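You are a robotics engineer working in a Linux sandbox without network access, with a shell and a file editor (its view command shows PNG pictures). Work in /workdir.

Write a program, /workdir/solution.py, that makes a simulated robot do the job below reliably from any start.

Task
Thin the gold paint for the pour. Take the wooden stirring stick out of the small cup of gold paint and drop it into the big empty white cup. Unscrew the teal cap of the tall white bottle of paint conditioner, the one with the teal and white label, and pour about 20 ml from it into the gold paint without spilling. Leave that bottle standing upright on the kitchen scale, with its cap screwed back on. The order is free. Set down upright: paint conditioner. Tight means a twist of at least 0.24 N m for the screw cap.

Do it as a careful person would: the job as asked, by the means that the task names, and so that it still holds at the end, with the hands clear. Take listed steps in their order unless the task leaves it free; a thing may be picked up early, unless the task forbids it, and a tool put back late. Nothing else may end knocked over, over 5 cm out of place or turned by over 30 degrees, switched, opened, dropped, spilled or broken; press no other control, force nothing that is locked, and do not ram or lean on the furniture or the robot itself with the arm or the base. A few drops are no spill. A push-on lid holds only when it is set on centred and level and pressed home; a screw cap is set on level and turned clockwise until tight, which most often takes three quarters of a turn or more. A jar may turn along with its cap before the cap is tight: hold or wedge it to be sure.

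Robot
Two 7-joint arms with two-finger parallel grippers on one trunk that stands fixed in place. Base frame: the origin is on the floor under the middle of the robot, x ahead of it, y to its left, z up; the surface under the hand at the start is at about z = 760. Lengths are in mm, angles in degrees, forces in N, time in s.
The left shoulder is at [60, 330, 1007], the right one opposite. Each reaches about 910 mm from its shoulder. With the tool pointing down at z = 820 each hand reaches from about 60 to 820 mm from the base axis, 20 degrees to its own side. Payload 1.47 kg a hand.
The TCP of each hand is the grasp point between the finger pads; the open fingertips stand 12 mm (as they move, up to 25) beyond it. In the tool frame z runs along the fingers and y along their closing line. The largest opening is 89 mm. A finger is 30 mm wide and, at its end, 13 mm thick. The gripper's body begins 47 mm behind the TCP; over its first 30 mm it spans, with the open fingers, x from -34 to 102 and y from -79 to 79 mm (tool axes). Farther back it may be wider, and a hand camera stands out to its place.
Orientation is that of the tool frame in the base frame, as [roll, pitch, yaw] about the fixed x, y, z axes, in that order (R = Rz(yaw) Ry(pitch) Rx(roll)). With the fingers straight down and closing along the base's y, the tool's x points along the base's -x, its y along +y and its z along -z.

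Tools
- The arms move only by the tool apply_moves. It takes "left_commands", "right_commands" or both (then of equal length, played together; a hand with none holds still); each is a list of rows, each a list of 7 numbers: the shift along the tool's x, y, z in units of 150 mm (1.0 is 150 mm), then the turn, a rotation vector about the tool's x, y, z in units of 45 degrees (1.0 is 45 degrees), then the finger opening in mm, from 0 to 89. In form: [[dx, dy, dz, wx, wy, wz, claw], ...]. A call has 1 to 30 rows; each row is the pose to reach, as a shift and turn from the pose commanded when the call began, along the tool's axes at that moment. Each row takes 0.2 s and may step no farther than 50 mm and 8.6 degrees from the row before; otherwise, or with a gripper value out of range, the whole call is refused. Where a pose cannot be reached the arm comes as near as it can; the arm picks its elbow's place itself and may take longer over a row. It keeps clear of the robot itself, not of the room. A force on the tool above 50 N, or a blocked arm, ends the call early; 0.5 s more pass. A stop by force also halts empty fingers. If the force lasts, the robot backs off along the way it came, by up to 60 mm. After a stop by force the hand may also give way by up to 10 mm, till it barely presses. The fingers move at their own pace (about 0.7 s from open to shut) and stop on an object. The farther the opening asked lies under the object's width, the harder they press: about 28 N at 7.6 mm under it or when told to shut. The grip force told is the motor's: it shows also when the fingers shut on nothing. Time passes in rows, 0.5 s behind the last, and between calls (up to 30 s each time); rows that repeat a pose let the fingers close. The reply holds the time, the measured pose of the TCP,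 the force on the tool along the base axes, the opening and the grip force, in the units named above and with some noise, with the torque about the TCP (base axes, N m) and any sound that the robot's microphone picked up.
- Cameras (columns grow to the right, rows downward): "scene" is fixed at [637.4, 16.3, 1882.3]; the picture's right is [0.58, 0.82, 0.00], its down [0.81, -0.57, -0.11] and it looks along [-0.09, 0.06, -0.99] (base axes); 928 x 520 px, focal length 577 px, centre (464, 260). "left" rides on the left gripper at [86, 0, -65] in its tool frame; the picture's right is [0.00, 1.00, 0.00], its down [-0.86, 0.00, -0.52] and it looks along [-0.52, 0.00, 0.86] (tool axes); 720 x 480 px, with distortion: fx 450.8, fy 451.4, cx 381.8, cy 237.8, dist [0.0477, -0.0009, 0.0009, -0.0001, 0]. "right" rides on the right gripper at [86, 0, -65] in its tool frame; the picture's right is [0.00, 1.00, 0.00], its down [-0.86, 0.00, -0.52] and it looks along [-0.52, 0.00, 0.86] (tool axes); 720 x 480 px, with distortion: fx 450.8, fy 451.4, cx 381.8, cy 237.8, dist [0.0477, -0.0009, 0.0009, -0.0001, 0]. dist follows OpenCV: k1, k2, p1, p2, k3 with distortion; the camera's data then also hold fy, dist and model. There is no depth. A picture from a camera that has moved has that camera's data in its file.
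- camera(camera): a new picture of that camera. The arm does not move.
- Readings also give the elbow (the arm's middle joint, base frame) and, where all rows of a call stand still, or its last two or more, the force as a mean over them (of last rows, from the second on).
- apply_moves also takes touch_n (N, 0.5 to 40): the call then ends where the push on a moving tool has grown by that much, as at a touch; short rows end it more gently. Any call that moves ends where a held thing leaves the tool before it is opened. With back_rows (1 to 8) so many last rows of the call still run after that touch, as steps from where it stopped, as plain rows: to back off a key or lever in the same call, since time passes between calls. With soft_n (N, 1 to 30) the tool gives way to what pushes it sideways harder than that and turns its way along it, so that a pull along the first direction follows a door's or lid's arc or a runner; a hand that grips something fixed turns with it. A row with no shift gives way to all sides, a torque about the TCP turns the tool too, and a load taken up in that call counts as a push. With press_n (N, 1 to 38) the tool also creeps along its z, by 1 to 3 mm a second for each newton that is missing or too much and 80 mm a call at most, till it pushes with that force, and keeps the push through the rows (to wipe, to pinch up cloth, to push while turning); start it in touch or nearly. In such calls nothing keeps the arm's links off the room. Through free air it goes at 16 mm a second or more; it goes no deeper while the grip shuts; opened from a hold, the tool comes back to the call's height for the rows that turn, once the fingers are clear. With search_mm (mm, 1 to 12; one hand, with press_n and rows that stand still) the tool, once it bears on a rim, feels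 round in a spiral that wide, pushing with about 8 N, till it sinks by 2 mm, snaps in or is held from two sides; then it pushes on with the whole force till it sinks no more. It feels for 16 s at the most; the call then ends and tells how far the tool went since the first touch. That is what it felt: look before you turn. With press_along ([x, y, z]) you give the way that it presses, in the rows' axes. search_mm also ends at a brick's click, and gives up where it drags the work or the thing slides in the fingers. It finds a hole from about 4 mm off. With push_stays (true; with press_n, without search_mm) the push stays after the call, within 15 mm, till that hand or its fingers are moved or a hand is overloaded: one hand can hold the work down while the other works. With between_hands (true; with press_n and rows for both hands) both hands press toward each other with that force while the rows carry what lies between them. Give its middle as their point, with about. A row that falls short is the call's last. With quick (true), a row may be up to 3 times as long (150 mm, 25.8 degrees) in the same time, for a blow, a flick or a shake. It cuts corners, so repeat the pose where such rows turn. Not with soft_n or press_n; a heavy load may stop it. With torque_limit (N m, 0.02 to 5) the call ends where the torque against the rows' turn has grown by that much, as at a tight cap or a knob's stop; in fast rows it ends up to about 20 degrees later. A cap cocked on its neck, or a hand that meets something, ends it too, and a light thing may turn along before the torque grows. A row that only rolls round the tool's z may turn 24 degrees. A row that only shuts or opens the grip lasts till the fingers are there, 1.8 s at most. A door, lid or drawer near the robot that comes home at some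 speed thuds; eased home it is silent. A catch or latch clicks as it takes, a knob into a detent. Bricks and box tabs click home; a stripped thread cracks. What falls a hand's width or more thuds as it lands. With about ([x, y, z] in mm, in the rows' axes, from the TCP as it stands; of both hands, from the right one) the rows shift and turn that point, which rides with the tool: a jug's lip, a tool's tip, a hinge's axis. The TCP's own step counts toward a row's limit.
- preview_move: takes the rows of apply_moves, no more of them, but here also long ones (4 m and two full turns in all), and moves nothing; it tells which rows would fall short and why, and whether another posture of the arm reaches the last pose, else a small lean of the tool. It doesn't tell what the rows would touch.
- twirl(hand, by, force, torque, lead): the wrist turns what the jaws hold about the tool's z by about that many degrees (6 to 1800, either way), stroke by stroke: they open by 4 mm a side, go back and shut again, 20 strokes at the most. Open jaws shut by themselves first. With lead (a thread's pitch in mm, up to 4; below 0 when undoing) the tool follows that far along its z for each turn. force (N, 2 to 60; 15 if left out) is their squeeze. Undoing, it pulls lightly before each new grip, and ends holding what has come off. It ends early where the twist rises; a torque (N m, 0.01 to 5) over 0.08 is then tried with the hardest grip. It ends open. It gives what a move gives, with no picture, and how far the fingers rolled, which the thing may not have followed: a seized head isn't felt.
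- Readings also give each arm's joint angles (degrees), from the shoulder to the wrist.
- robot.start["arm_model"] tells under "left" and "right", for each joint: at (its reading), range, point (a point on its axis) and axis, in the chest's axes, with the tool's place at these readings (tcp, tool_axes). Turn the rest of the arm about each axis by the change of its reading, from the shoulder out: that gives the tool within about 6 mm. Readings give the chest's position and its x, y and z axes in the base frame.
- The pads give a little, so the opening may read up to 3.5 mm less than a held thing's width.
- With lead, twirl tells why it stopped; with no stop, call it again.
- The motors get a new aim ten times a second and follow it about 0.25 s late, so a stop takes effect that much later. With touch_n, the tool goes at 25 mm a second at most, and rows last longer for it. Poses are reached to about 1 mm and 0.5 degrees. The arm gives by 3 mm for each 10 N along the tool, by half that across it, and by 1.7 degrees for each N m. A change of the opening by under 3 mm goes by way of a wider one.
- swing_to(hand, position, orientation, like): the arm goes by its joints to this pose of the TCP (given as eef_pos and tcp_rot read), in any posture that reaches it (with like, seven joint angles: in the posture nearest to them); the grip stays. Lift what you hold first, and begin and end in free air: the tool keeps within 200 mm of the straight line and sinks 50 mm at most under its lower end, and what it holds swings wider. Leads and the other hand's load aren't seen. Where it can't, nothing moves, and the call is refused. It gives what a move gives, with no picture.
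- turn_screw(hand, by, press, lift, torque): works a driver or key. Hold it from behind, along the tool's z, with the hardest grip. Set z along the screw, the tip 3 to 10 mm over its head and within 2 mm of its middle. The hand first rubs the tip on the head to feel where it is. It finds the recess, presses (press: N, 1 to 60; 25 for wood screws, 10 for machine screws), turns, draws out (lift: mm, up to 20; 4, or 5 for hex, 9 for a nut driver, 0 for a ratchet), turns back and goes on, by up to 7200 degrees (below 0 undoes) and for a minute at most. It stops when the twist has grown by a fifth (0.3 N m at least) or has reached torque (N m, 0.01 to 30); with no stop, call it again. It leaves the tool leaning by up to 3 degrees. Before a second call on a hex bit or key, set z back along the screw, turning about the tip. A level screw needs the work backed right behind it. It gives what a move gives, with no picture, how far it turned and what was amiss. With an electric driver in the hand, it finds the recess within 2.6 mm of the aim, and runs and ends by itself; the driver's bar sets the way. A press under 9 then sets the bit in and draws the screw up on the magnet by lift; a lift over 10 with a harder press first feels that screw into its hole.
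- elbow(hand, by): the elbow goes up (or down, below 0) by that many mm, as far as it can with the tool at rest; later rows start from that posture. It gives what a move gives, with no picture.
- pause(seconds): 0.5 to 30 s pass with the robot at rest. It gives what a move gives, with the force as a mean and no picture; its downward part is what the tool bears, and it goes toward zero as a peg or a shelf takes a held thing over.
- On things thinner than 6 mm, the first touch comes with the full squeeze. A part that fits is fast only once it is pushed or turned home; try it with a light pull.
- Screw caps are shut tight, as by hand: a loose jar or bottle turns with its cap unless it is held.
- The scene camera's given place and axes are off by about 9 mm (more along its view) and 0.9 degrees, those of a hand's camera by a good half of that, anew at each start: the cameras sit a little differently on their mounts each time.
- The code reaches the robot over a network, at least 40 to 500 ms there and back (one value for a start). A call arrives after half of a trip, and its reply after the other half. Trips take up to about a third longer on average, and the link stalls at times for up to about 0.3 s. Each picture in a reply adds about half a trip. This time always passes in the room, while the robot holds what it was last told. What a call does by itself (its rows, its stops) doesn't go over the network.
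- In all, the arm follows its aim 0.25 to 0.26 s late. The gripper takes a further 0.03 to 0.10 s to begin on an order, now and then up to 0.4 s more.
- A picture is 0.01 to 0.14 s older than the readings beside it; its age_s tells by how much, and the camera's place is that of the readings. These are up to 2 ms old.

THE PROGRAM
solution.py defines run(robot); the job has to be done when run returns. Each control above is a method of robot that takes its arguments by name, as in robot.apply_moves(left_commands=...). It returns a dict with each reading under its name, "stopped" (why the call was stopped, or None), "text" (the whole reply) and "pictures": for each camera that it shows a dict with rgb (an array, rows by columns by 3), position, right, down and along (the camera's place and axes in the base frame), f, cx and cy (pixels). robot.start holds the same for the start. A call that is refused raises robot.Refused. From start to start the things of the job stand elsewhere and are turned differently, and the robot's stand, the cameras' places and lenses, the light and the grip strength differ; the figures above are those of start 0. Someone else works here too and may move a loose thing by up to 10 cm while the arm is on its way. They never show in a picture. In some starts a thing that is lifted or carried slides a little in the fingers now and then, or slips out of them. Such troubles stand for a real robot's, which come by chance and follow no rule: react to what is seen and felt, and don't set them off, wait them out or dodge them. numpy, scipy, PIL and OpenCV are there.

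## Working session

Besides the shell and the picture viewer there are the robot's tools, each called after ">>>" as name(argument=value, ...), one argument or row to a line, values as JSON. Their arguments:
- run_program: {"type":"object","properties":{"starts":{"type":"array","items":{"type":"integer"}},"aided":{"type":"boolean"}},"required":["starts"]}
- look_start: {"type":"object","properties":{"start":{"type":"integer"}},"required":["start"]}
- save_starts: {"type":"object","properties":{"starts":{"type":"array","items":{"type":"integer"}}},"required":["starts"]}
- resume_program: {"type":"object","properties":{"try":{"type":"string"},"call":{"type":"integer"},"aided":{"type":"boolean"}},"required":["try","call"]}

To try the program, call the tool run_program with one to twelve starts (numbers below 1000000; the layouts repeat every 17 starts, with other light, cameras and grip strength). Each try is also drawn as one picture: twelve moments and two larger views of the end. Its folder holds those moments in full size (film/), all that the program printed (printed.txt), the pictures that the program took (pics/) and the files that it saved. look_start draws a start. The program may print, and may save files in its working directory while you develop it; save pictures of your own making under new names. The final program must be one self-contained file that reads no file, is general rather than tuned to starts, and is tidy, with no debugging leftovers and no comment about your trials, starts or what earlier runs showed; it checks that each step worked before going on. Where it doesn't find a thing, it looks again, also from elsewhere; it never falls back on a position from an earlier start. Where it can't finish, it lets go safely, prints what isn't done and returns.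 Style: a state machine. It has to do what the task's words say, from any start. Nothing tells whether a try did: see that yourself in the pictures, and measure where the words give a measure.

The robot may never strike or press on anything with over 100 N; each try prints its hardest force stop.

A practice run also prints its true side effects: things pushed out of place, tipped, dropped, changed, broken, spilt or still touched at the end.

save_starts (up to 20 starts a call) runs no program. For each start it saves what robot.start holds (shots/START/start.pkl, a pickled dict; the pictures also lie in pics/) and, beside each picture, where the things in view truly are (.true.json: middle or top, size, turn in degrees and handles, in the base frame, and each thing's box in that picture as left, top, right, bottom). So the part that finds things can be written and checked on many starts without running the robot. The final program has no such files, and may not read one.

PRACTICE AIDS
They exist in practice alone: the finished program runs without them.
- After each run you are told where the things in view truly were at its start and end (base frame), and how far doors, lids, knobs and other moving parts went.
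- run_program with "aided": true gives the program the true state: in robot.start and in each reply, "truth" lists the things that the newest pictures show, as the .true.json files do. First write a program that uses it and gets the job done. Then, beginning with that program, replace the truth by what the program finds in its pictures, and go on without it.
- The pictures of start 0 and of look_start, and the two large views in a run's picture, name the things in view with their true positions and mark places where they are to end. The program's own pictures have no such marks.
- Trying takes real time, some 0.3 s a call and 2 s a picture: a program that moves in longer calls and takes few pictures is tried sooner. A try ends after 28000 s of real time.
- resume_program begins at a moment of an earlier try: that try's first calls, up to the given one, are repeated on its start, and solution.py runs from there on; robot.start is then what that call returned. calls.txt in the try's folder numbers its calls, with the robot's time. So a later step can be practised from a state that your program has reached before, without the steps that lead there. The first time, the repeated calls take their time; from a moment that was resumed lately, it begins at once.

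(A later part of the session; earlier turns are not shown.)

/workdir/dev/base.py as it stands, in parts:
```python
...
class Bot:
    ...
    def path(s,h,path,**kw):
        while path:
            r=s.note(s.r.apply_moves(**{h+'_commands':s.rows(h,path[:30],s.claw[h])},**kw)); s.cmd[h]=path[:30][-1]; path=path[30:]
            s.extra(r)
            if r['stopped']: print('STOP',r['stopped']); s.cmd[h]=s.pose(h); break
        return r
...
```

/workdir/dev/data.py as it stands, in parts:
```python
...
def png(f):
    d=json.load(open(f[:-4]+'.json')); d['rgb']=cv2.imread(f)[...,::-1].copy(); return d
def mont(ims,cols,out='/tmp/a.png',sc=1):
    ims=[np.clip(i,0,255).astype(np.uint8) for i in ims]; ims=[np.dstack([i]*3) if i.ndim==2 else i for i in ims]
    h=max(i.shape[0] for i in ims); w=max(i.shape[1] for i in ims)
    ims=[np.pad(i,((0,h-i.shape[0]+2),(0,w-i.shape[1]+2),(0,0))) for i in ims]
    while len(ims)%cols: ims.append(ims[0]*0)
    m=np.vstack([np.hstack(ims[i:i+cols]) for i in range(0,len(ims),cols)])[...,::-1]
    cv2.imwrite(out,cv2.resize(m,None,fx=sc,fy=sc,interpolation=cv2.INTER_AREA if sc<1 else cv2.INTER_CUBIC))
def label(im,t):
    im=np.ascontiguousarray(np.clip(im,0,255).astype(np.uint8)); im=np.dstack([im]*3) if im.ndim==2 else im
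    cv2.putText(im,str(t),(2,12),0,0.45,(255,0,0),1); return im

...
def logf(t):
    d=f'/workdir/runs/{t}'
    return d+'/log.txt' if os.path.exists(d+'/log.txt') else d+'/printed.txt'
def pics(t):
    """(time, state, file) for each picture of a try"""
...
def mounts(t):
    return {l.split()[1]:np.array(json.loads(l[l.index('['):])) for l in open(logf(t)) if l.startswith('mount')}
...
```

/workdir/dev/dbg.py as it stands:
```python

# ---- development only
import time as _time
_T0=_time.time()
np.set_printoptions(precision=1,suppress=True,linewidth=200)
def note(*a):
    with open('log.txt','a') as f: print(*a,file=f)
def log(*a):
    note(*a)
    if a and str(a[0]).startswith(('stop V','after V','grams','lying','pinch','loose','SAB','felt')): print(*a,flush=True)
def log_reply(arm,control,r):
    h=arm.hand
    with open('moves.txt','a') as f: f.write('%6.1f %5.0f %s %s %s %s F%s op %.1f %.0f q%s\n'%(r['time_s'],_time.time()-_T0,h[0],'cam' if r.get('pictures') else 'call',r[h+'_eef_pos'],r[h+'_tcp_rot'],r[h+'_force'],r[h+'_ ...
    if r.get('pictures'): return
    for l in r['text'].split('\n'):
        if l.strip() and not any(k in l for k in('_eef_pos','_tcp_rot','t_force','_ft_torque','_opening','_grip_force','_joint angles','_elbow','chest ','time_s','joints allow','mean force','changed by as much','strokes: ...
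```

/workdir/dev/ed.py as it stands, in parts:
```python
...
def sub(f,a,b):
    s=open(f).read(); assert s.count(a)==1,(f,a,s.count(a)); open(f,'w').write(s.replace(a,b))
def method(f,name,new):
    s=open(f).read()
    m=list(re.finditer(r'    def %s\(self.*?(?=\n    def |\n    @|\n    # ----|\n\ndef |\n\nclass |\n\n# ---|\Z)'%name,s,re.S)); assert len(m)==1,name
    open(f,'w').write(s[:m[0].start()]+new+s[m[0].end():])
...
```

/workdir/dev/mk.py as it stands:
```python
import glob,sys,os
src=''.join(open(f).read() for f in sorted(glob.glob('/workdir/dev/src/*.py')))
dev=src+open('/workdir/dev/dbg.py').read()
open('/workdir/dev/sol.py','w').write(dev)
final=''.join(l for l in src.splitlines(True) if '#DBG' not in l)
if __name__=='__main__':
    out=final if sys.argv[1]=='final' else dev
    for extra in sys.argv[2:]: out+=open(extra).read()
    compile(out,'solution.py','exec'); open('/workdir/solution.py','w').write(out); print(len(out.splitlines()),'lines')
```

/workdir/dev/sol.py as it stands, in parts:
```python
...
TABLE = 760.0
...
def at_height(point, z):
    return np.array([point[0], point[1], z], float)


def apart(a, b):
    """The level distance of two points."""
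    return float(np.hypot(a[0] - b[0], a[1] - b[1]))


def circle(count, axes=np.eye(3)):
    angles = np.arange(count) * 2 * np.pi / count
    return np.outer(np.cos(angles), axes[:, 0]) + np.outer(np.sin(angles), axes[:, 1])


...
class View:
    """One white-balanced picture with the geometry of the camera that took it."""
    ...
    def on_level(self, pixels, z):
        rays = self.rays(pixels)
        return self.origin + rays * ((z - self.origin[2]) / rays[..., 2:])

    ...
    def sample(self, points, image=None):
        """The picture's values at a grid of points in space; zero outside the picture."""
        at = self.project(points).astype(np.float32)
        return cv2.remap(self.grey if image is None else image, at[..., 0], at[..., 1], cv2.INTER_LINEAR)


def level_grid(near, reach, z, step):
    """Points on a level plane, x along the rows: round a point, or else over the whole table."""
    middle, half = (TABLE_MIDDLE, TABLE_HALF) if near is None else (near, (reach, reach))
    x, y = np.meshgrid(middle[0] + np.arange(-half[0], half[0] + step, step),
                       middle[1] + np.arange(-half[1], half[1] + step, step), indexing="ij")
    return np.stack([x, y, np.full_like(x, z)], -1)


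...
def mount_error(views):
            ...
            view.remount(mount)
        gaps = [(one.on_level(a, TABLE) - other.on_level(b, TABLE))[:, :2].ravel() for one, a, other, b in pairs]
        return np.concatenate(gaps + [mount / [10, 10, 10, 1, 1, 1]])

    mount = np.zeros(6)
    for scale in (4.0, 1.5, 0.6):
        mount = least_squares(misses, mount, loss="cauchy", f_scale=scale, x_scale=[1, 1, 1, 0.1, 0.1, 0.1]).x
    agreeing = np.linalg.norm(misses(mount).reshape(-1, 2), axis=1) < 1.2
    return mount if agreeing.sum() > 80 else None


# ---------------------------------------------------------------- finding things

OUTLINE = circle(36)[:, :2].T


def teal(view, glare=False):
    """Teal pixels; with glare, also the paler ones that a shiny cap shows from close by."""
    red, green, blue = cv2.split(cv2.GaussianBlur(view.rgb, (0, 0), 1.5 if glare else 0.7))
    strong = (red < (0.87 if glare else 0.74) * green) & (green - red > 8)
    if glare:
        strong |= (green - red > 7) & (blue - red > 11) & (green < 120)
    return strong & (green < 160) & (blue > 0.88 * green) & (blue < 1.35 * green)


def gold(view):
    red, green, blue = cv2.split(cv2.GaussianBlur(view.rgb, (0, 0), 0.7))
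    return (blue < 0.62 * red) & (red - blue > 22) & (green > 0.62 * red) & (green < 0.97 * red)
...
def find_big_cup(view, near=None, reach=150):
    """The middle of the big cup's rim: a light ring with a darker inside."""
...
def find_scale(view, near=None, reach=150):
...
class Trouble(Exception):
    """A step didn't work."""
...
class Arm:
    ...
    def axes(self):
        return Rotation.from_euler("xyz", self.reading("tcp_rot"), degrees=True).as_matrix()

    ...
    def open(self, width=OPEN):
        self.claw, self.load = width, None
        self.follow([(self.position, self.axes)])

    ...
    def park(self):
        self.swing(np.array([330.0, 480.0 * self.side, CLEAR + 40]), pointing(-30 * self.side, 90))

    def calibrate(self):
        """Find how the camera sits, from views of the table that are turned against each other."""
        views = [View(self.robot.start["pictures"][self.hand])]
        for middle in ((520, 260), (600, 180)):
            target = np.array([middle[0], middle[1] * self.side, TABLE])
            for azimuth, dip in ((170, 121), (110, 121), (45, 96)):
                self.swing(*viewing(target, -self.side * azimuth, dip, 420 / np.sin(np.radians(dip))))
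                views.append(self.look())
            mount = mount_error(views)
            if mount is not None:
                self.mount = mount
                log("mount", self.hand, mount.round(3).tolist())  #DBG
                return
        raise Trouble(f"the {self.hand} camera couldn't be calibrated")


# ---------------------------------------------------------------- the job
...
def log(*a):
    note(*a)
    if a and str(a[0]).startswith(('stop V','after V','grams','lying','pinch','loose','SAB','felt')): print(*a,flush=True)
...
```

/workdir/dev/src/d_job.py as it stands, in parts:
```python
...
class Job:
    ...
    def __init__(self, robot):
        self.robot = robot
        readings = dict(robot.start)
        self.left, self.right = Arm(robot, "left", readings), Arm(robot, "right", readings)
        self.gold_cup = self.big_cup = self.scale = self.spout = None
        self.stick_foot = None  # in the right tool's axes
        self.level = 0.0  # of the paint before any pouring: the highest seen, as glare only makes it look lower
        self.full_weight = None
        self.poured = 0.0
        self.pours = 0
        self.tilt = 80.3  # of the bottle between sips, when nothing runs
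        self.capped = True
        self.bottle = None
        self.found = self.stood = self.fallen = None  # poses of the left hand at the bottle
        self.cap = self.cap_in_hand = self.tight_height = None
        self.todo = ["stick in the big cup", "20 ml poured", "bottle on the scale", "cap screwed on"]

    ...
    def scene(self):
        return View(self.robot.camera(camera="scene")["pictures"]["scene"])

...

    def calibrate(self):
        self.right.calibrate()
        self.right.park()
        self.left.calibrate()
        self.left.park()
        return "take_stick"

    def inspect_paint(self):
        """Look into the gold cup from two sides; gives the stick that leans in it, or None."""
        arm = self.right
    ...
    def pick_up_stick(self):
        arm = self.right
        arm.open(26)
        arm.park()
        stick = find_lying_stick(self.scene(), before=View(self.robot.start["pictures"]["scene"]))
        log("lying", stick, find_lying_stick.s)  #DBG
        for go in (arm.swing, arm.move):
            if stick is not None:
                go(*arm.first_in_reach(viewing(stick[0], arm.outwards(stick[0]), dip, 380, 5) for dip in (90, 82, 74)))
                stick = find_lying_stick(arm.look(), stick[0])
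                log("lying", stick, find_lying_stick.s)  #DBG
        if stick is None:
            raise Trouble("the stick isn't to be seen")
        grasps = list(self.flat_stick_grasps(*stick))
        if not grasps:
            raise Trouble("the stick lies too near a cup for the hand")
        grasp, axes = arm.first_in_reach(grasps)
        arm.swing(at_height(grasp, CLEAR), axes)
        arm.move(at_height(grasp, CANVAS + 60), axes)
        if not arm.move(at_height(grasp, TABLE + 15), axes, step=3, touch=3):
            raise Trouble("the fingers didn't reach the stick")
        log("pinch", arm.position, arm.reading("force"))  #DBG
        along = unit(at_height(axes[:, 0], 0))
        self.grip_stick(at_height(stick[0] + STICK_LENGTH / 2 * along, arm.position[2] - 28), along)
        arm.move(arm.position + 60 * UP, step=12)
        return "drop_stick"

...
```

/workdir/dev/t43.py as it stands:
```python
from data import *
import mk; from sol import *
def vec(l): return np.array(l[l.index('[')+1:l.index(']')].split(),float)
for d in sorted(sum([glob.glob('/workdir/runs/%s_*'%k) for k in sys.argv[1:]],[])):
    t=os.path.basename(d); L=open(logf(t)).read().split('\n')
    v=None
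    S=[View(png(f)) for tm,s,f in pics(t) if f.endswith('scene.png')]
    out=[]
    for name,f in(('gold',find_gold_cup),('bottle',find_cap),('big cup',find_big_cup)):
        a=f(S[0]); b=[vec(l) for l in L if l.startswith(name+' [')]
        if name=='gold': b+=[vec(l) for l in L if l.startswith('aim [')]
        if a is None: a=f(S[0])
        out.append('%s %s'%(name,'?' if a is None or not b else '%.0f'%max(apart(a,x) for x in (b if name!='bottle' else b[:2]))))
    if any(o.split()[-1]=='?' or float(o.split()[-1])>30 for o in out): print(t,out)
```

>>> run_program(
  starts=[326,327,328,332,335,336,337,338,339,340,341,342],
)

```text
start 326: the program ran to its end; ended at 505 s after 286 calls; force stops 0; side effects: none; picture: runs/028_start326/film.png
truly, at the start (base frame, mm): gold stirring stick middle [760.0, 23.0, 852.0], turned -145.0 degrees; big cup middle [501.0, -423.0, 819.0], turned -117.0 degrees; paint conditioner bottle middle [412.0, 171.0, 869.0], turned 154.0 degrees; gold paint cup middle [774.0, 32.0, 829.0], turned -90.0 degrees; kitchen scale pan top [438.0, -30.0, 778.0], turned -90.0 degrees; screw cap middle [412.0, 171.0, 973.0], turned 154.0 degrees; kitchen scale tare button middle [334.0, -85.0, 779.0], slid to -0.0 (shut 0.0, open 2.0); kitchen scale middle [420.0, -30.0, 769.0], turned -90.0 degrees
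truly, at the end (base frame, mm): gold stirring stick middle [481.0, -420.0, 818.0], turned 177.0 degrees; big cup middle [501.0, -423.0, 819.0], turned -117.0 degrees; paint conditioner bottle middle [437.0, -29.0, 887.0], turned 160.0 degrees; gold paint cup middle [774.0, 32.0, 829.0], turned -90.0 degrees; screw cap middle [437.0, -29.0, 991.0], turned 163.0 degrees; kitchen scale tare button middle [334.0, -85.0, 779.0], slid to -0.0 (shut 0.0, open 2.0); kitchen scale middle [420.0, -30.0, 769.0], turned -90.0 degrees
truly, parts that move: kitchen scale tare button slides from 0 (shut) to 2 (open) mm: -0 at the start, -0 to -0 on the way, -0 at the end; gold paint flip lid turns from 0 (shut) to 150 (open) degrees: -0 at the start, -0 to -0 on the way, -0 at the end; hair dryer switch slides from 0 (shut) to 20 (open) mm: -0 at the start, -0 to -0 on the way, -0 at the end
STALE gold paint 31 61
take_stick: the gold paint isn't where it was seen
STALE big cup 123 92
STALE bottle 124 94
STALE scale 153 73
grams [624, 624]
STALE gold2 318 66
after V 18.6
grams [604, 604]
STALE cap 51 65
grams [608, 608]
Done, with 20 ml poured.

start 327: the program ran to its end; ended at 515 s after 322 calls; force stops 0; side effects: none; picture: runs/028_start327/film.png
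truly, at the start (base frame, mm): gold stirring stick middle [810.0, 22.0, 852.0], turned -145.0 degrees; big cup middle [557.0, -330.0, 819.0], turned -179.0 degrees; paint conditioner bottle middle [375.0, 260.0, 869.0], turned -146.0 degrees; gold paint cup middle [824.0, 32.0, 829.0], turned -90.0 degrees; kitchen scale pan top [488.0, -30.0, 778.0], turned -90.0 degrees; screw cap middle [375.0, 260.0, 973.0], turned -146.0 degrees; kitchen scale tare button middle [384.0, -85.0, 779.0], slid to -0.0 (shut 0.0, open 2.0); kitchen scale middle [470.0, -30.0, 769.0], turned -90.0 degrees
truly, at the end (base frame, mm): big cup middle [557.0, -330.0, 819.0], turned -179.0 degrees; paint conditioner bottle middle [488.0, -27.0, 887.0], turned -116.0 degrees; gold paint cup middle [823.0, 31.0, 829.0], turned -90.0 degrees; screw cap middle [488.0, -27.0, 991.0], turned -117.0 degrees; kitchen scale tare button middle [384.0, -85.0, 779.0], slid to -0.0 (shut 0.0, open 2.0); kitchen scale middle [470.0, -30.0, 769.0], turned -90.0 degrees
truly, parts that move: kitchen scale tare button slides from 0 (shut) to 2 (open) mm: -0 at the start, -0 to -0 on the way, -0 at the end; gold paint flip lid turns from 0 (shut) to 150 (open) degrees: -0 at the start, -0 to -0 on the way, -0 at the end; hair dryer switch slides from 0 (shut) to 20 (open) mm: -0 at the start, -0 to -0 on the way, -0 at the end
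STALE gold paint 78 71
take_stick: the gold paint isn't where it was seen
STALE big cup 127 73
STALE bottle 241 93
STALE scale 188 66
grams [624, 624]
STALE gold2 175 95
after V 18.4
grams [604, 604]
STALE cap 76 73
take_cap: the cap isn't where it was
loose cap [ 380.4 -187.7  779.4]
grams [608, 608]
Done, with 20 ml poured.

start 328: the program ran to its end; ended at 529 s after 329 calls; force stops 0; side effects: none; picture: runs/028_start328/film.png
truly, at the start (base frame, mm): gold stirring stick middle [760.0, 22.0, 852.0], turned -145.0 degrees; big cup middle [438.0, -271.0, 819.0], turned 146.0 degrees; paint conditioner bottle middle [339.0, 156.0, 869.0], turned -44.0 degrees; gold paint cup middle [774.0, 32.0, 829.0], turned -90.0 degrees; kitchen scale pan top [438.0, -30.0, 778.0], turned -90.0 degrees; screw cap middle [339.0, 156.0, 973.0], turned -44.0 degrees; kitchen scale tare button middle [334.0, -85.0, 779.0], slid to -0.0 (shut 0.0, open 2.0); kitchen scale middle [420.0, -30.0, 769.0], turned -90.0 degrees
truly, at the end (base frame, mm): gold stirring stick middle [417.0, -272.0, 819.0], turned -171.0 degrees; big cup middle [438.0, -271.0, 819.0], turned 146.0 degrees; paint conditioner bottle middle [437.0, -31.0, 887.0], turned -22.0 degrees; gold paint cup middle [774.0, 32.0, 829.0], turned -90.0 degrees; screw cap middle [437.0, -31.0, 991.0], turned -17.0 degrees; kitchen scale tare button middle [334.0, -85.0, 779.0], slid to -0.0 (shut 0.0, open 2.0); kitchen scale middle [420.0, -30.0, 769.0], turned -90.0 degrees
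truly, parts that move: kitchen scale tare button slides from 0 (shut) to 2 (open) mm: -0 at the start, -0 to -0 on the way, -0 at the end; gold paint flip lid turns from 0 (shut) to 150 (open) degrees: -0 at the start, -0 to -0 on the way, -0 at the end; hair dryer switch slides from 0 (shut) to 20 (open) mm: -0 at the start, -0 to -0 on the way, -0 at the end
STALE gold paint 312 89
take_stick: the gold paint isn't where it was seen
STALE big cup 162 94
drop_stick: the big cup isn't where it was seen
STALE bottle 44 74
STALE scale 227 66
grams [624, 624]
STALE gold2 130 92
after V 18.9
grams [603, 603]
STALE cap 318 78
take_cap: the cap isn't where it was
loose cap [ 549.3 -187.9  780.9]
felt in [ 0.2  0.1 -2.7]
grams [608, 608]
Done, with 21 ml poured.

start 332: the program ran to its end; ended at 495 s after 329 calls; force stops 0; side effects: none; picture: runs/028_start332/film.png
truly, at the start (base frame, mm): gold stirring stick middle [810.0, 72.0, 852.0], turned -145.0 degrees; big cup middle [428.0, -185.0, 819.0], turned 82.0 degrees; paint conditioner bottle middle [403.0, 320.0, 869.0], turned -78.0 degrees; gold paint cup middle [824.0, 82.0, 829.0], turned -90.0 degrees; kitchen scale pan top [488.0, 20.0, 778.0], turned -90.0 degrees; screw cap middle [403.0, 320.0, 973.0], turned -78.0 degrees; kitchen scale tare button middle [384.0, -35.0, 779.0], slid to -0.0 (shut 0.0, open 2.0); kitchen scale middle [470.0, 20.0, 769.0], turned -90.0 degrees
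truly, at the end (base frame, mm): big cup middle [428.0, -185.0, 819.0], turned 82.0 degrees; paint conditioner bottle middle [489.0, 22.0, 887.0], turned -73.0 degrees; gold paint cup middle [824.0, 81.0, 829.0], turned -90.0 degrees; screw cap middle [489.0, 22.0, 991.0], turned -64.0 degrees; kitchen scale tare button middle [384.0, -35.0, 779.0], slid to -0.0 (shut 0.0, open 2.0); kitchen scale middle [470.0, 20.0, 769.0], turned -90.0 degrees
truly, parts that move: kitchen scale tare button slides from 0 (shut) to 2 (open) mm: -0 at the start, -0 to -0 on the way, -0 at the end; gold paint flip lid turns from 0 (shut) to 150 (open) degrees: -0 at the start, -0 to -0 on the way, -0 at the end; hair dryer switch slides from 0 (shut) to 20 (open) mm: -0 at the start, -0 to -0 on the way, -0 at the end
STALE gold paint 254 84
take_stick: the gold paint isn't where it was seen
STALE big cup 146 61
STALE bottle 329 95
take_bottle: the hand met something beside the bottle
STALE scale 134 63
grams [624, 624]
STALE gold2 93 80
after V 19.1
grams [603, 603]
STALE cap 10 72
felt in [ 0.7 -0.1 -3.7]
grams [607, 607]
Done, with 21 ml poured.

start 335: the program ran to its end; ended at 469 s after 297 calls; force stops 0; side effects: none; picture: runs/028_start335/film.png
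truly, at the start (base frame, mm): gold stirring stick middle [860.0, 22.0, 852.0], turned -145.0 degrees; big cup middle [484.0, -251.0, 819.0], turned -134.0 degrees; paint conditioner bottle middle [545.0, 171.0, 869.0], turned 127.0 degrees; gold paint cup middle [874.0, 32.0, 829.0], turned -90.0 degrees; kitchen scale pan top [538.0, -30.0, 778.0], turned -90.0 degrees; screw cap middle [545.0, 171.0, 973.0], turned 127.0 degrees; kitchen scale tare button middle [434.0, -85.0, 779.0], slid to -0.0 (shut 0.0, open 2.0); kitchen scale middle [520.0, -30.0, 769.0], turned -90.0 degrees
truly, at the end (base frame, mm): gold stirring stick middle [483.0, -253.0, 821.0], turned 0.0 degrees; big cup middle [484.0, -251.0, 819.0], turned -134.0 degrees; paint conditioner bottle middle [539.0, -30.0, 887.0], turned 139.0 degrees; gold paint cup middle [875.0, 31.0, 829.0], turned -90.0 degrees; screw cap middle [539.0, -30.0, 991.0], turned 140.0 degrees; kitchen scale tare button middle [434.0, -85.0, 779.0], slid to -0.0 (shut 0.0, open 2.0); kitchen scale middle [520.0, -30.0, 769.0], turned -90.0 degrees
truly, parts that move: kitchen scale tare button slides from 0 (shut) to 2 (open) mm: -0 at the start, -0 to -0 on the way, -0 at the end; gold paint flip lid turns from 0 (shut) to 150 (open) degrees: -0 at the start, -0 to -0 on the way, -0 at the end; hair dryer switch slides from 0 (shut) to 20 (open) mm: -0 at the start, -0 to -0 on the way, -0 at the end
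STALE gold paint 135 79
take_stick: the gold paint isn't where it was seen
STALE big cup 310 72
STALE bottle 80 70
STALE scale 146 95
grams [625, 625]
STALE gold2 164 76
after V 17.4
grams [605, 605]
STALE cap 65 84
take_cap: the cap isn't where it was
loose cap [ 654.1 -189.2  781.2]
felt in [-0.4  0.6 -0.2]
grams [609, 609]
Done, with 20 ml poured.

start 336: the program ran to its end; ended at 611 s after 319 calls; force stops 0; side effects: none; picture: runs/028_start336/film.png
truly, at the start (base frame, mm): gold stirring stick middle [810.0, -27.0, 852.0], turned -145.0 degrees; big cup middle [442.0, -358.0, 819.0], turned 25.0 degrees; paint conditioner bottle middle [378.0, 172.0, 869.0], turned -148.0 degrees; gold paint cup middle [824.0, -18.0, 829.0], turned -90.0 degrees; kitchen scale pan top [488.0, -80.0, 778.0], turned -90.0 degrees; screw cap middle [378.0, 172.0, 973.0], turned -148.0 degrees; kitchen scale tare button middle [384.0, -135.0, 779.0], slid to -0.0 (shut 0.0, open 2.0); kitchen scale middle [470.0, -80.0, 769.0], turned -90.0 degrees
truly, at the end (base frame, mm): gold stirring stick middle [461.0, -359.0, 818.0], turned -2.0 degrees; big cup middle [442.0, -358.0, 819.0], turned 25.0 degrees; paint conditioner bottle middle [488.0, -80.0, 887.0], turned -121.0 degrees; gold paint cup middle [824.0, -18.0, 829.0], turned -90.0 degrees; screw cap middle [488.0, -80.0, 991.0], turned -118.0 degrees; kitchen scale tare button middle [384.0, -135.0, 779.0], slid to -0.0 (shut 0.0, open 2.0); kitchen scale middle [470.0, -80.0, 769.0], turned -90.0 degrees
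truly, parts that move: kitchen scale tare button slides from 0 (shut) to 2 (open) mm: -0 at the start, -0 to -0 on the way, -0 at the end; gold paint flip lid turns from 0 (shut) to 150 (open) degrees: -0 at the start, -0 to -0 on the way, -0 at the end; hair dryer switch slides from 0 (shut) to 20 (open) mm: -0 at the start, -0 to -0 on the way, -0 at the end
STALE gold paint 10 89
take_stick: the gold paint isn't where it was seen
STALE big cup 167 84
STALE bottle 296 85
take_bottle: the bottle isn't where it was seen
STALE scale 327 61
grams [624, 624]
STALE gold2 28 87
after V 17.9
grams [605, 605]
STALE cap 301 92
felt in [ 0.1  1.3 -0.1]
grams [609, 609]
Done, with 19 ml poured.

start 337: the program ran to its end; ended at 596 s after 343 calls; force stops 0; side effects: none; picture: runs/028_start337/film.png
truly, at the start (base frame, mm): gold stirring stick middle [860.0, 72.0, 852.0], turned -145.0 degrees; big cup middle [590.0, -133.0, 819.0], turned -103.0 degrees; paint conditioner bottle middle [443.0, 420.0, 869.0], turned -79.0 degrees; gold paint cup middle [874.0, 82.0, 829.0], turned -90.0 degrees; kitchen scale pan top [538.0, 20.0, 778.0], turned -90.0 degrees; screw cap middle [443.0, 420.0, 973.0], turned -79.0 degrees; kitchen scale tare button middle [434.0, -35.0, 779.0], slid to -0.0 (shut 0.0, open 2.0)
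truly, at the end (base frame, mm): gold stirring stick middle [607.0, -126.0, 817.0], turned 25.0 degrees; big cup middle [590.0, -133.0, 819.0], turned -103.0 degrees; paint conditioner bottle middle [536.0, 20.0, 887.0], turned -71.0 degrees; gold paint cup middle [874.0, 82.0, 829.0], turned -90.0 degrees; screw cap middle [536.0, 20.0, 991.0], turned 94.0 degrees; kitchen scale tare button middle [434.0, -35.0, 779.0], slid to -0.0 (shut 0.0, open 2.0); kitchen scale middle [520.0, 20.0, 769.0], turned -90.0 degrees
truly, parts that move: kitchen scale tare button slides from 0 (shut) to 2 (open) mm: -0 at the start, -0 to -0 on the way, -0 at the end; gold paint flip lid turns from 0 (shut) to 150 (open) degrees: -0 at the start, -0 to -0 on the way, -0 at the end; hair dryer switch slides from 0 (shut) to 20 (open) mm: -0 at the start, -0 to -0 on the way, -0 at the end
STALE gold paint 294 80
take_stick: the gold paint isn't where it was seen
STALE big cup 26 70
drop_stick: the big cup isn't where it was seen
STALE bottle 172 73
STALE scale 306 64
grams [624, 624]
STALE gold2 247 91
carry_to_paint: the bottle slipped out of the fingers
grams [624, 624]
after V 17.3
grams [605, 605]
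STALE cap 18 67
grams [610, 610]
Done, with 19 ml poured.

start 338: the program ran to its end; ended at 583 s after 333 calls; force stops 0; side effects: none; picture: runs/028_start338/film.png
truly, at the start (base frame, mm): gold stirring stick middle [860.0, 72.0, 852.0], turned -145.0 degrees; big cup middle [502.0, -198.0, 819.0], turned 81.0 degrees; paint conditioner bottle middle [403.0, 189.0, 869.0], turned 26.0 degrees; gold paint cup middle [874.0, 82.0, 829.0], turned -90.0 degrees; kitchen scale pan top [538.0, 20.0, 778.0], turned -90.0 degrees; screw cap middle [403.0, 189.0, 973.0], turned 26.0 degrees; kitchen scale tare button middle [434.0, -35.0, 779.0], slid to -0.0 (shut 0.0, open 2.0); kitchen scale middle [520.0, 20.0, 769.0], turned -90.0 degrees
truly, at the end (base frame, mm): gold stirring stick middle [518.0, -189.0, 818.0], turned 27.0 degrees; big cup middle [502.0, -198.0, 819.0], turned 81.0 degrees; paint conditioner bottle middle [539.0, 19.0, 887.0], turned 50.0 degrees; gold paint cup middle [874.0, 82.0, 829.0], turned -90.0 degrees; screw cap middle [539.0, 19.0, 991.0], turned 61.0 degrees; kitchen scale tare button middle [434.0, -35.0, 779.0], slid to -0.0 (shut 0.0, open 2.0); kitchen scale middle [520.0, 20.0, 769.0], turned -90.0 degrees
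truly, parts that move: kitchen scale tare button slides from 0 (shut) to 2 (open) mm: -0 at the start, -0 to -0 on the way, -0 at the end; gold paint flip lid turns from 0 (shut) to 150 (open) degrees: -0 at the start, -0 to -0 on the way, -0 at the end; hair dryer switch slides from 0 (shut) to 20 (open) mm: -0 at the start, -0 to -0 on the way, -0 at the end
STALE gold paint 299 65
take_stick: the gold paint isn't where it was seen
STALE big cup 128 90
STALE bottle 156 99
STALE scale 262 74
set_on_scale: the bottle slipped out of the fingers
grams [624, 624]
STALE gold2 19 85
after V 18.5
grams [603, 603]
STALE cap 358 88
felt in [ 0.2 -0.4  0.1]
grams [608, 608]
Done, with 21 ml poured.

start 339: the program ran to its end; ended at 531 s after 325 calls; force stops 0; side effects: none; picture: runs/028_start339/film.png
truly, at the start (base frame, mm): gold stirring stick middle [810.0, 23.0, 852.0], turned -145.0 degrees; big cup middle [480.0, -220.0, 819.0], turned -17.0 degrees; paint conditioner bottle middle [386.0, 250.0, 869.0], turned -62.0 degrees; gold paint cup middle [824.0, 32.0, 829.0], turned -90.0 degrees; kitchen scale pan top [488.0, -30.0, 778.0], turned -90.0 degrees; screw cap middle [386.0, 250.0, 973.0], turned -62.0 degrees; kitchen scale tare button middle [384.0, -85.0, 779.0], slid to -0.0 (shut 0.0, open 2.0); kitchen scale middle [470.0, -30.0, 769.0], turned -90.0 degrees
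truly, at the end (base frame, mm): gold stirring stick middle [497.0, -218.0, 817.0], turned 7.0 degrees; big cup middle [480.0, -220.0, 819.0], turned -17.0 degrees; paint conditioner bottle middle [489.0, -29.0, 887.0], turned -46.0 degrees; gold paint cup middle [824.0, 32.0, 829.0], turned -90.0 degrees; screw cap middle [489.0, -29.0, 991.0], turned -43.0 degrees; kitchen scale tare button middle [384.0, -85.0, 779.0], slid to -0.0 (shut 0.0, open 2.0); kitchen scale middle [470.0, -30.0, 769.0], turned -90.0 degrees
truly, parts that move: kitchen scale tare button slides from 0 (shut) to 2 (open) mm: -0 at the start, -0 to -0 on the way, -0 at the end; gold paint flip lid turns from 0 (shut) to 150 (open) degrees: -0 at the start, -0 to -0 on the way, -0 at the end; hair dryer switch slides from 0 (shut) to 20 (open) mm: -0 at the start, -0 to -0 on the way, -0 at the end
STALE gold paint 66 95
take_stick: the gold paint isn't where it was seen
STALE big cup 208 64
STALE bottle 260 91
take_bottle: the hand met something beside the bottle
STALE scale 342 91
grams [624, 624]
STALE gold2 134 63
after V 18.4
grams [602, 602]
STALE cap 227 87
felt in [-0.2  1.4 -0. ]
grams [607, 607]
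Done, with 22 ml poured.

start 340: the program ran to its end; ended at 550 s after 298 calls; force stops 0; side effects: none; picture: runs/028_start340/film.png
truly, at the start (base frame, mm): gold stirring stick middle [860.0, 72.0, 852.0], turned -145.0 degrees; big cup middle [385.0, -171.0, 819.0], turned 158.0 degrees; paint conditioner bottle middle [485.0, 176.0, 869.0], turned 9.0 degrees; gold paint cup middle [874.0, 82.0, 829.0], turned -90.0 degrees; kitchen scale pan top [538.0, 20.0, 778.0], turned -90.0 degrees; screw cap middle [485.0, 176.0, 973.0], turned 9.0 degrees; kitchen scale tare button middle [434.0, -35.0, 779.0], slid to -0.0 (shut 0.0, open 2.0); kitchen scale middle [520.0, 20.0, 769.0], turned -90.0 degrees
truly, at the end (base frame, mm): gold stirring stick middle [401.0, -161.0, 818.0], turned 25.0 degrees; big cup middle [385.0, -171.0, 819.0], turned 158.0 degrees; paint conditioner bottle middle [538.0, 20.0, 887.0], turned 30.0 degrees; gold paint cup middle [874.0, 81.0, 829.0], turned -90.0 degrees; screw cap middle [538.0, 20.0, 991.0], turned 34.0 degrees; kitchen scale tare button middle [434.0, -35.0, 779.0], slid to -0.0 (shut 0.0, open 2.0); kitchen scale middle [520.0, 20.0, 769.0], turned -90.0 degrees
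truly, parts that move: kitchen scale tare button slides from 0 (shut) to 2 (open) mm: -0 at the start, -0 to -0 on the way, -0 at the end; gold paint flip lid turns from 0 (shut) to 150 (open) degrees: -0 at the start, -0 to -0 on the way, -0 at the end; hair dryer switch slides from 0 (shut) to 20 (open) mm: -0 at the start, -0 to -0 on the way, -0 at the end
STALE gold paint 24 99
take_stick: a place is out of the right arm's reach
STALE big cup 65 93
drop_stick: the big cup isn't where it was seen
STALE bottle 96 65
STALE scale 312 61
grams [624, 624]
STALE gold2 84 73
after V 19.3
grams [603, 603]
STALE cap 346 88
take_cap: the cap isn't where it was
loose cap [ 625.5 -141.   781.5]
grams [607, 607]
Done, with 21 ml poured.

start 341: the program ran to its end; ended at 500 s after 326 calls; force stops 0; side effects: none; picture: runs/028_start341/film.png
truly, at the start (base frame, mm): gold stirring stick middle [810.0, 23.0, 852.0], turned -145.0 degrees; big cup middle [419.0, -191.0, 819.0], turned 103.0 degrees; paint conditioner bottle middle [375.0, 363.0, 869.0], turned 2.0 degrees; gold paint cup middle [824.0, 32.0, 829.0], turned -90.0 degrees; kitchen scale pan top [488.0, -30.0, 778.0], turned -90.0 degrees; screw cap middle [375.0, 363.0, 973.0], turned 2.0 degrees; kitchen scale tare button middle [384.0, -85.0, 779.0], slid to -0.0 (shut 0.0, open 2.0); kitchen scale middle [470.0, -30.0, 769.0], turned -90.0 degrees
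truly, at the end (base frame, mm): gold stirring stick middle [418.0, -189.0, 821.0], turned 27.0 degrees; big cup middle [419.0, -191.0, 819.0], turned 104.0 degrees; paint conditioner bottle middle [487.0, -27.0, 887.0], turned 11.0 degrees; gold paint cup middle [824.0, 32.0, 829.0], turned -90.0 degrees; screw cap middle [487.0, -27.0, 991.0], turned 12.0 degrees; kitchen scale tare button middle [384.0, -85.0, 779.0], slid to -0.0 (shut 0.0, open 2.0); kitchen scale middle [470.0, -30.0, 769.0], turned -90.0 degrees
truly, parts that move: kitchen scale tare button slides from 0 (shut) to 2 (open) mm: -0 at the start, -0 to -0 on the way, -0 at the end; gold paint flip lid turns from 0 (shut) to 150 (open) degrees: -0 at the start, -0 to -0 on the way, -0 at the end; hair dryer switch slides from 0 (shut) to 20 (open) mm: -0 at the start, -0 to -0 on the way, -0 at the end
STALE gold paint 84 99
take_stick: the gold paint isn't where it was seen
STALE big cup 184 92
STALE bottle 198 97
STALE scale 259 83
grams [624, 624]
STALE gold2 325 94
after V 16.9
grams [606, 606]
STALE cap 260 79
felt in [ 0.2 -1.   0.2]
grams [610, 610]
Done, with 18 ml poured.

start 342: the program ran to its end; ended at 565 s after 327 calls; force stops 0; side effects: none; picture: runs/028_start342/film.png
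truly, at the start (base frame, mm): gold stirring stick middle [810.0, 23.0, 852.0], turned -145.0 degrees; big cup middle [601.0, -331.0, 819.0], turned -11.0 degrees; paint conditioner bottle middle [429.0, 348.0, 869.0], turned 68.0 degrees; gold paint cup middle [824.0, 32.0, 829.0], turned -90.0 degrees; kitchen scale pan top [488.0, -30.0, 778.0], turned -90.0 degrees; screw cap middle [429.0, 348.0, 973.0], turned 68.0 degrees; kitchen scale tare button middle [384.0, -85.0, 779.0], slid to -0.0 (shut 0.0, open 2.0); kitchen scale middle [470.0, -30.0, 769.0], turned -90.0 degrees
truly, at the end (base frame, mm): gold stirring stick middle [600.0, -331.0, 821.0], turned -7.0 degrees; big cup middle [601.0, -331.0, 819.0], turned -11.0 degrees; paint conditioner bottle middle [487.0, -32.0, 887.0], turned 72.0 degrees; gold paint cup middle [823.0, 32.0, 829.0], turned -90.0 degrees; screw cap middle [487.0, -32.0, 991.0], turned -106.0 degrees; kitchen scale tare button middle [384.0, -85.0, 779.0], slid to -0.0 (shut 0.0, open 2.0); kitchen scale middle [470.0, -30.0, 769.0], turned -90.0 degrees
truly, parts that move: kitchen scale tare button slides from 0 (shut) to 2 (open) mm: -0 at the start, -0 to -0 on the way, -0 at the end; gold paint flip lid turns from 0 (shut) to 150 (open) degrees: -0 at the start, -0 to -0 on the way, -0 at the end; hair dryer switch slides from 0 (shut) to 20 (open) mm: -0 at the start, -0 to -0 on the way, -0 at the end
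STALE gold paint 31 86
take_stick: the gold paint isn't where it was seen
STALE big cup 246 97
STALE bottle 202 77
STALE scale 298 84
grams [625, 625]
STALE gold2 131 61
after V 18.1
grams [605, 605]
STALE cap 251 90
felt in [-0.4  0.1  0.3]
grams [609, 609]
Done, with 20 ml poured.
```

```bash
cd /workdir/runs; for s in 337 342 341 340; do echo == $s; sed -n '/== take_cap/,$p' 028_start$s/log.txt | cut -c1-230; done; grep -h "^tight" 02[268]*/log.txt | awk '{printf "%.1f ", $2-$3}'
```

```text
== 337
== take_cap 487.4
STALE cap 17.983811994273765 67.24953943768384
cap [ 408.7 -200.9  778. ] [ 409.8 -200.6  779.1]
cap [ 408.6 -201.1  778. ] [ 409.2 -200.8  778.9]
== screw_on 517.4
hold [ 0.   0.  -2.1]
mouth [535.1  19.9 997. ] 0.96680707 held (array([ 1. , -0.1,  7.6, -0.6]), 0.49114274844535943) [ 0.4 -0.   7.8] [536.7  19.8 906.9]
touched True [-0.2 -0.2  0.2]
== tighten 540.3
   >> 568.2 fingers rolled: 321.0
   >> 568.2 stopped: the twist at the wrist rose to the torque asked for
cap [ 535.    19.5 1000. ] [ 536.2   20.4 1002.3]
tight 1002.25775058045 1002.068465783921
== clear_hands 575.5
grams [610, 610]
== 342
== take_cap 438.3
STALE cap 251.42208940825384 89.53109065717078
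cap [ 436.7 -187.2  778. ] [ 437.4 -188.2  779.9]
cap [ 436.7 -187.8  778. ] [ 437.9 -187.3  780. ]
== screw_on 465.2
hold [  0.    0.  -10.6]
mouth [486.5 -31.4 997. ] 0.97022134 held (array([ 0.5, -0.1,  5.8, -0.7]), 0.9444171524257164) [-0.8  0.   6.7] [485.9 -30.7 906. ]
touched True [ 0.1  0.1 10.6]
   >> 503.6 the right tool went since the first touch: [-0.5, -0.4, -0.1]
felt in [-0.4  0.1  0.3]
== tighten 503.6
   >> 540.9 fingers rolled: 358.0
   >> 540.9 stopped: the twist at the wrist rose to the torque asked for
cap [ 486.1  -31.7 1000. ] [ 487.2  -30.8 1002.1]
tight 1002.0918054674299 1002.02474465086
== clear_hands 545.6
grams [609, 609]
== 341
== take_cap 390.5
STALE cap 260.48219713315575 79.11940998145984
cap [ 600.6 -269.3  778. ] [ 601.2 -270.1  779.3]
cap [ 600.6 -269.8  778. ] [ 602.3 -269.5  781.1]
== screw_on 415.8
hold [ 0.   0.  -1.5]
mouth [485.9 -26.  997. ] 0.9724817 held (array([ 0.1, -0.6,  7.4,  0.4]), 0.5609845043005188) [-0.7  0.   8.4] [488.  -29.3 907.5]
touched True [ 0.3  0.4 10.7]
   >> 449.7 the right tool went since the first touch: [-0.3, -1.4, -10.6]
   >> 449.7 stopped in row 4 (right hand): it sank and bears again, or is held from two sides; the commanded pose is now the measured one
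felt in [ 0.2 -1.   0.2]
== tighten 449.7
   >> 477.5 fingers rolled: 331.0
   >> 477.5 stopped: the twist at the wrist rose to the torque asked for
cap [ 485.8  -26.5 1000. ] [ 487.1  -25.7 1002.3]
tight 1002.2779706460933 1002.278281617629
== clear_hands 483.6
grams [610, 610]
== 340
== take_cap 416.8
STALE cap 345.6216885358853 87.5902827323024
   >> 423.6 right hand out of reach, approached as far as the arm can: row 12 (row 12: the arm is stretched; short by 21.0 mm and 6.0 degrees)
cap None None
== recover_cap 427.4
   >> 431.2 right hand out of reach, approached as far as the arm can: row 6 (row 6: the arm is stretched; short by 32.0 mm and 0.0 degrees)
loose cap [ 625.5 -141.   781.5]
== take_cap 451.4
cap [ 623.5 -141.3  778. ] [ 624.5 -141.1  779.7]
== screw_on 466.1
hold [ 0.  -0.  -0.6]
mouth [536.6  19.3 997. ] 0.9647133 held (array([0.8, 0.3, 5.8, 0.5]), 0.9392851125974737) [0.3 0.  7. ] [538.2  19.7 906.6]
touched True [ 0.4  0.  -0. ]
== tighten 488.4
   >> 525.1 fingers rolled: 358.0
   >> 525.1 stopped: the twist at the wrist rose to the torque asked for
cap [ 536.4   19.4 1000. ] [ 537.9   20.5 1002.9]
tight 1002.948041753865 1002.6603652284157
== clear_hands 530.0
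grams [607, 607]
0.1 -0.4 -0.1 -0.2 -0.4 -0.1 -0.4 0.6 0.1 -0.3 -0.1 0.2 0.0 -0.2 0.1 0.0 0.4 -0.1 -0.4 0.2 0.2 -0.0 -0.1 -0.1 0.2 0.6 -0.0 0.1 0.2 -0.2 0.2 -0.4 -0.1 0.3 -0.0 0.1 
```

```bash
cd /workdir/dev; sed -i "s|    v=None|    v=None|; s|    out=\[\]|    out=[]\n    if not S: continue|" t43.py; python3 t43.py 011 012 019 022 026 027 028
```

```text
022_start305 ['gold 50', 'bottle 37', 'big cup 50']
022_start307 ['gold 36', 'bottle 26', 'big cup 34']
026_start315 ['gold 11', 'bottle 7', 'big cup ?']
026_start317 ['gold 28', 'bottle 19', 'big cup 41']
028_start339 ['gold 36', 'bottle 41', 'big cup 32']
028_start340 ['gold 36', 'bottle 30', 'big cup 30']
```

```bash
cd /workdir/dev; cat > t44.py <<'E'
from data import *
ims=[]
for t,st,k in(('028_start328','drop_stick',0),('028_start337','drop_stick',0),('028_start340','drop_stick',0),('028_start336','take_bottle',0)):
    P=[p for p in pics(t) if p[1]==st and p[2].endswith('left.png' if st=='take_bottle' else 'right.png')]
    for tm,s,f in P[:2]: ims.append(label(cv2.resize(png(f)['rgb'],(420,280)),'%s %.0f'%(t,tm)))
mont(ims,4)
E
python3 t44.py
```

```text
(no output)
```

View /tmp/a.png

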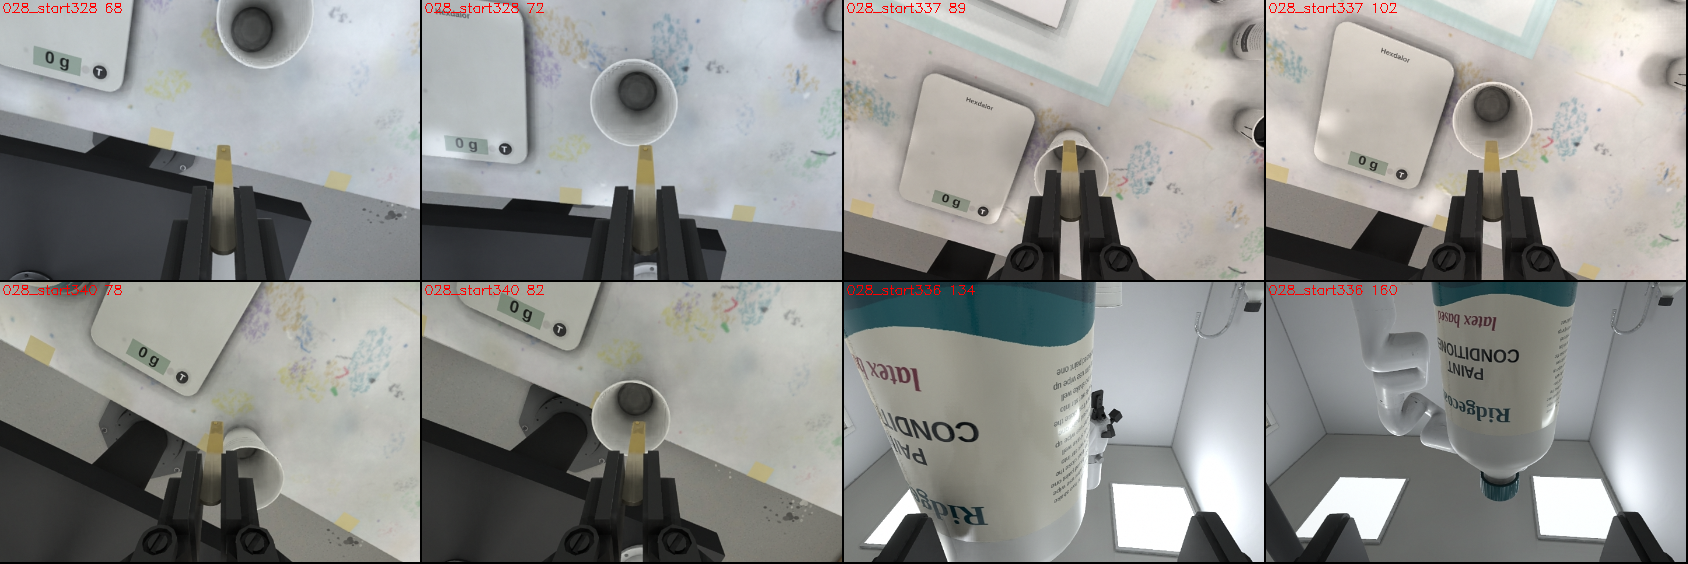

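```bash
cd /workdir/dev; cat > t45.py <<'E'
from data import *
import mk; from sol import *
def vec(l): return np.array(l[l.index('[')+1:l.index(']')].split(),float)
def scene_error(scene, views):
    step, half, slack = 2.0, 140, 110
    def marks(view, middle, reach):
        red, green, blue = cv2.split(view.sample(level_grid(middle, reach, TABLE, step), view.rgb))
        tint = np.dstack([red - green, blue - green]) / (green[..., None] + 30)
        return np.tanh((cv2.GaussianBlur(tint, (0, 0), 1.5) - cv2.GaussianBlur(tint, (0, 0), 8)) / 0.03)
    score = 0
    for view in views:
        middle = view.on_level(view.centre, TABLE).round()
        score = score + cv2.matchTemplate(marks(scene, middle, half + slack), marks(view, middle, half), cv2.TM_CCOEFF_NORMED) / len(views)
    c=np.unravel_index(np.argmax(score), score.shape)
    s2=score.copy(); cv2.circle(s2,(int(c[1]),int(c[0])),10,-1,-1)
    return slack - step * np.array(c), score.max(), s2.max()
R=[]
for d in sorted(sum([glob.glob('/workdir/runs/%s_*'%k) for k in sys.argv[1:]],[])):
    t=os.path.basename(d); L=open(logf(t)).read().split('\n'); M=mounts(t); P=pics(t)
    S=[View(png(f)) for tm,s,f in P if f.endswith('scene.png')]
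    if not S or len(M)<2: continue
    V=[View(png(f),M[f.split('_')[-1][:-4]]) for tm,s,f in P if s=='calibrate' and not f.endswith('scene.png')]
    t0=time.time(); sh,a,b=scene_error(S[0],V); dt=time.time()-t0
    e=[]
    for name,f in(('gold',find_gold_cup),('bottle',find_cap),('big cup',find_big_cup)):
        p=f(S[0]); q=[vec(l) for l in L if l.startswith(name+' [')]
        e+= [np.nan]*2 if p is None or not q else [apart(p,q[0]),apart(p[:2]+sh,q[0])]
    R.append([np.hypot(*sh),a,b,*e,dt,len(V)])
R=np.array(R); np.set_printoptions(precision=2); print(len(R)); print(np.nanpercentile(R,[0,5,50,95,100],axis=0))
E
python3 t45.py 011 012 015 019 021 022 026 027 028
```

```text
71
[[ 2.    0.29  0.07  1.54  0.28  0.83  1.13  0.    0.    0.17  6.  ]
 [ 5.83  0.54  0.08  3.18  0.96  4.84  1.66  5.61  0.17  0.17  6.  ]
 [18.    0.73  0.17 16.03  3.93 15.19  4.57 15.32  4.47  0.18  6.  ]
 [30.9   0.85  0.22 32.84  7.75 27.71 10.65 31.9   8.25  0.21  6.  ]
 [49.4   0.89  0.22 49.75 10.22 39.21 14.1  50.   12.17  0.23  6.  ]]
```

```bash
cd /workdir/dev; cat > p4.py <<'E'
from ed import *
sub(B,'''    return mount if agreeing.sum() > 80 else None
''','''    return mount if agreeing.sum() > 80 else None


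def scene_error(scene, views):
    """How the scene camera really sits, from the table's coloured marks in the hands' calibrated views."""
    step, half, slack = 2.0, 140, 110

    def marks(view, middle, reach):
        red, green, blue = cv2.split(view.sample(level_grid(middle, reach, TABLE, step), view.rgb))
        tint = np.dstack([red - green, blue - green]) / (green[..., None] + 30)
        return np.tanh((cv2.GaussianBlur(tint, (0, 0), 1.5) - cv2.GaussianBlur(tint, (0, 0), 8)) / 0.03)

    middles = [view.on_level(view.centre, TABLE).round() for view in views]
    score = np.mean([cv2.matchTemplate(marks(scene, middle, half + slack), marks(view, middle, half), cv2.TM_CCOEFF_NORMED)
                     for view, middle in zip(views, middles)], axis=0)
    shift = slack - step * np.array(np.unravel_index(np.argmax(score), score.shape))
    scene_error.d = shift, score.max()  #DBG
    return np.append(scene.axes.T @ at_height(shift, 0), np.zeros(3)) if score.max() > 0.28 else np.zeros(6)
''')
sub(C,'''"""Find how the camera sits, from views of the table that are turned against each other."""''','''"""Find how the camera sits, from views of the table that are turned against each other; gives these views."""''')
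sub(C,'''#DBG
                return
        raise Trouble(f"the {self.hand} camera''','''#DBG
                return views[1:]
        raise Trouble(f"the {self.hand} camera''')
method(D,'calibrate','''    def calibrate(self):
        views = []
        for arm in (self.right, self.left):
            views += arm.calibrate()
            arm.park()
        self.scene_mount = scene_error(self.scene(), views)
        log("scene", scene_error.d)  #DBG
        return "take_stick"
''')
sub(D,'''return View(self.robot.camera(camera="scene")["pictures"]["scene"])''','''return View(self.robot.camera(camera="scene")["pictures"]["scene"], self.scene_mount)''')
sub(D,'''before=View(self.robot.start["pictures"]["scene"]))''','''before=View(self.robot.start["pictures"]["scene"], self.scene_mount))''')
sub(D,'''        self.gold_cup = self.big_cup = self.scale = self.spout = None
''','''        self.scene_mount = np.zeros(6)
        self.gold_cup = self.big_cup = self.scale = self.spout = None
''')
E
python3 p4.py; python3 mk.py final; python3 lint.py; grep -n -A12 "def calibrate" src/d_job.py
cat > t46.py <<'E'
from data import *
import mk; from sol import *
def vec(l): return np.array(l[l.index('[')+1:l.index(']')].split(),float)
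for t in('022_start305','022_start307','026_start317','028_start339','028_start340','026_start315'):
    L=open(logf(t)).read().split('\n'); M=mounts(t); P=pics(t)
    f=[f for tm,s,f in P if f.endswith('scene.png')][0]
    V=[View(png(f),M[f.split('_')[-1][:-4]]) for tm,s,f in P if s=='calibrate' and not f.endswith('scene.png')]
    m=scene_error(View(png(f)),V); v=View(png(f),m)
    print(t,scene_error.d,[None if (p:=F(v)) is None else round(apart(p,[vec(l) for l in L if l.startswith(n+' [')][0]),1) for n,F in(('gold',find_gold_cup),('bottle',find_cap),('big cup',find_big_cup))],find_big_cup.score.max(),find_scale(v))
E
python3 t46.py
```

```text
1519 lines
undefined set()
unused defs {'recover_cap', 'recover_bottle', 'recover_stick'}
unused names {'_'}
unused attrs set()
unknown attrs set()
longest line 129
145:    def calibrate(self):
146-        views = []
147-        for arm in (self.right, self.left):
148-            views += arm.calibrate()
149-            arm.park()
150-        self.scene_mount = scene_error(self.scene(), views)
151-        log("scene", scene_error.d)  #DBG
152-        return "take_stick"
153-
154-    def inspect_paint(self):
155-        """Look into the gold cup from two sides; gives the stick that leans in it, or None."""
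156-        arm = self.right
157-        arm.open()
022_start305 (array([-26., -42.]), np.float32(0.7248176)) [0.6, 12.1, 4.5] 0.91990185 [384.2 -33.5   0.7]
022_start307 (array([ 2., 36.]), np.float32(0.7350643)) [6.2, 11.3, 2.8] 0.95848435 [381.4 -28.4  -1.5]
026_start317 (array([-14., -26.]), np.float32(0.59414274)) [6.7, 10.4, 12.2] 0.9453159 [435.3 -80.1   0.3]
028_start339 (array([-14.,  34.]), np.float32(0.69568664)) [2.3, 3.6, 4.5] 0.9996732 [385.7 -28.1  -0.7]
028_start340 (array([-32.,   2.]), np.float32(0.6323407)) [3.3, 4.9, 2.8] 0.9784887 [434.3  21.7  -1.1]
026_start315 (array([-10.,  -2.]), np.float32(0.29061872)) [0.7, 3.4, None] 0.42409623 None
```

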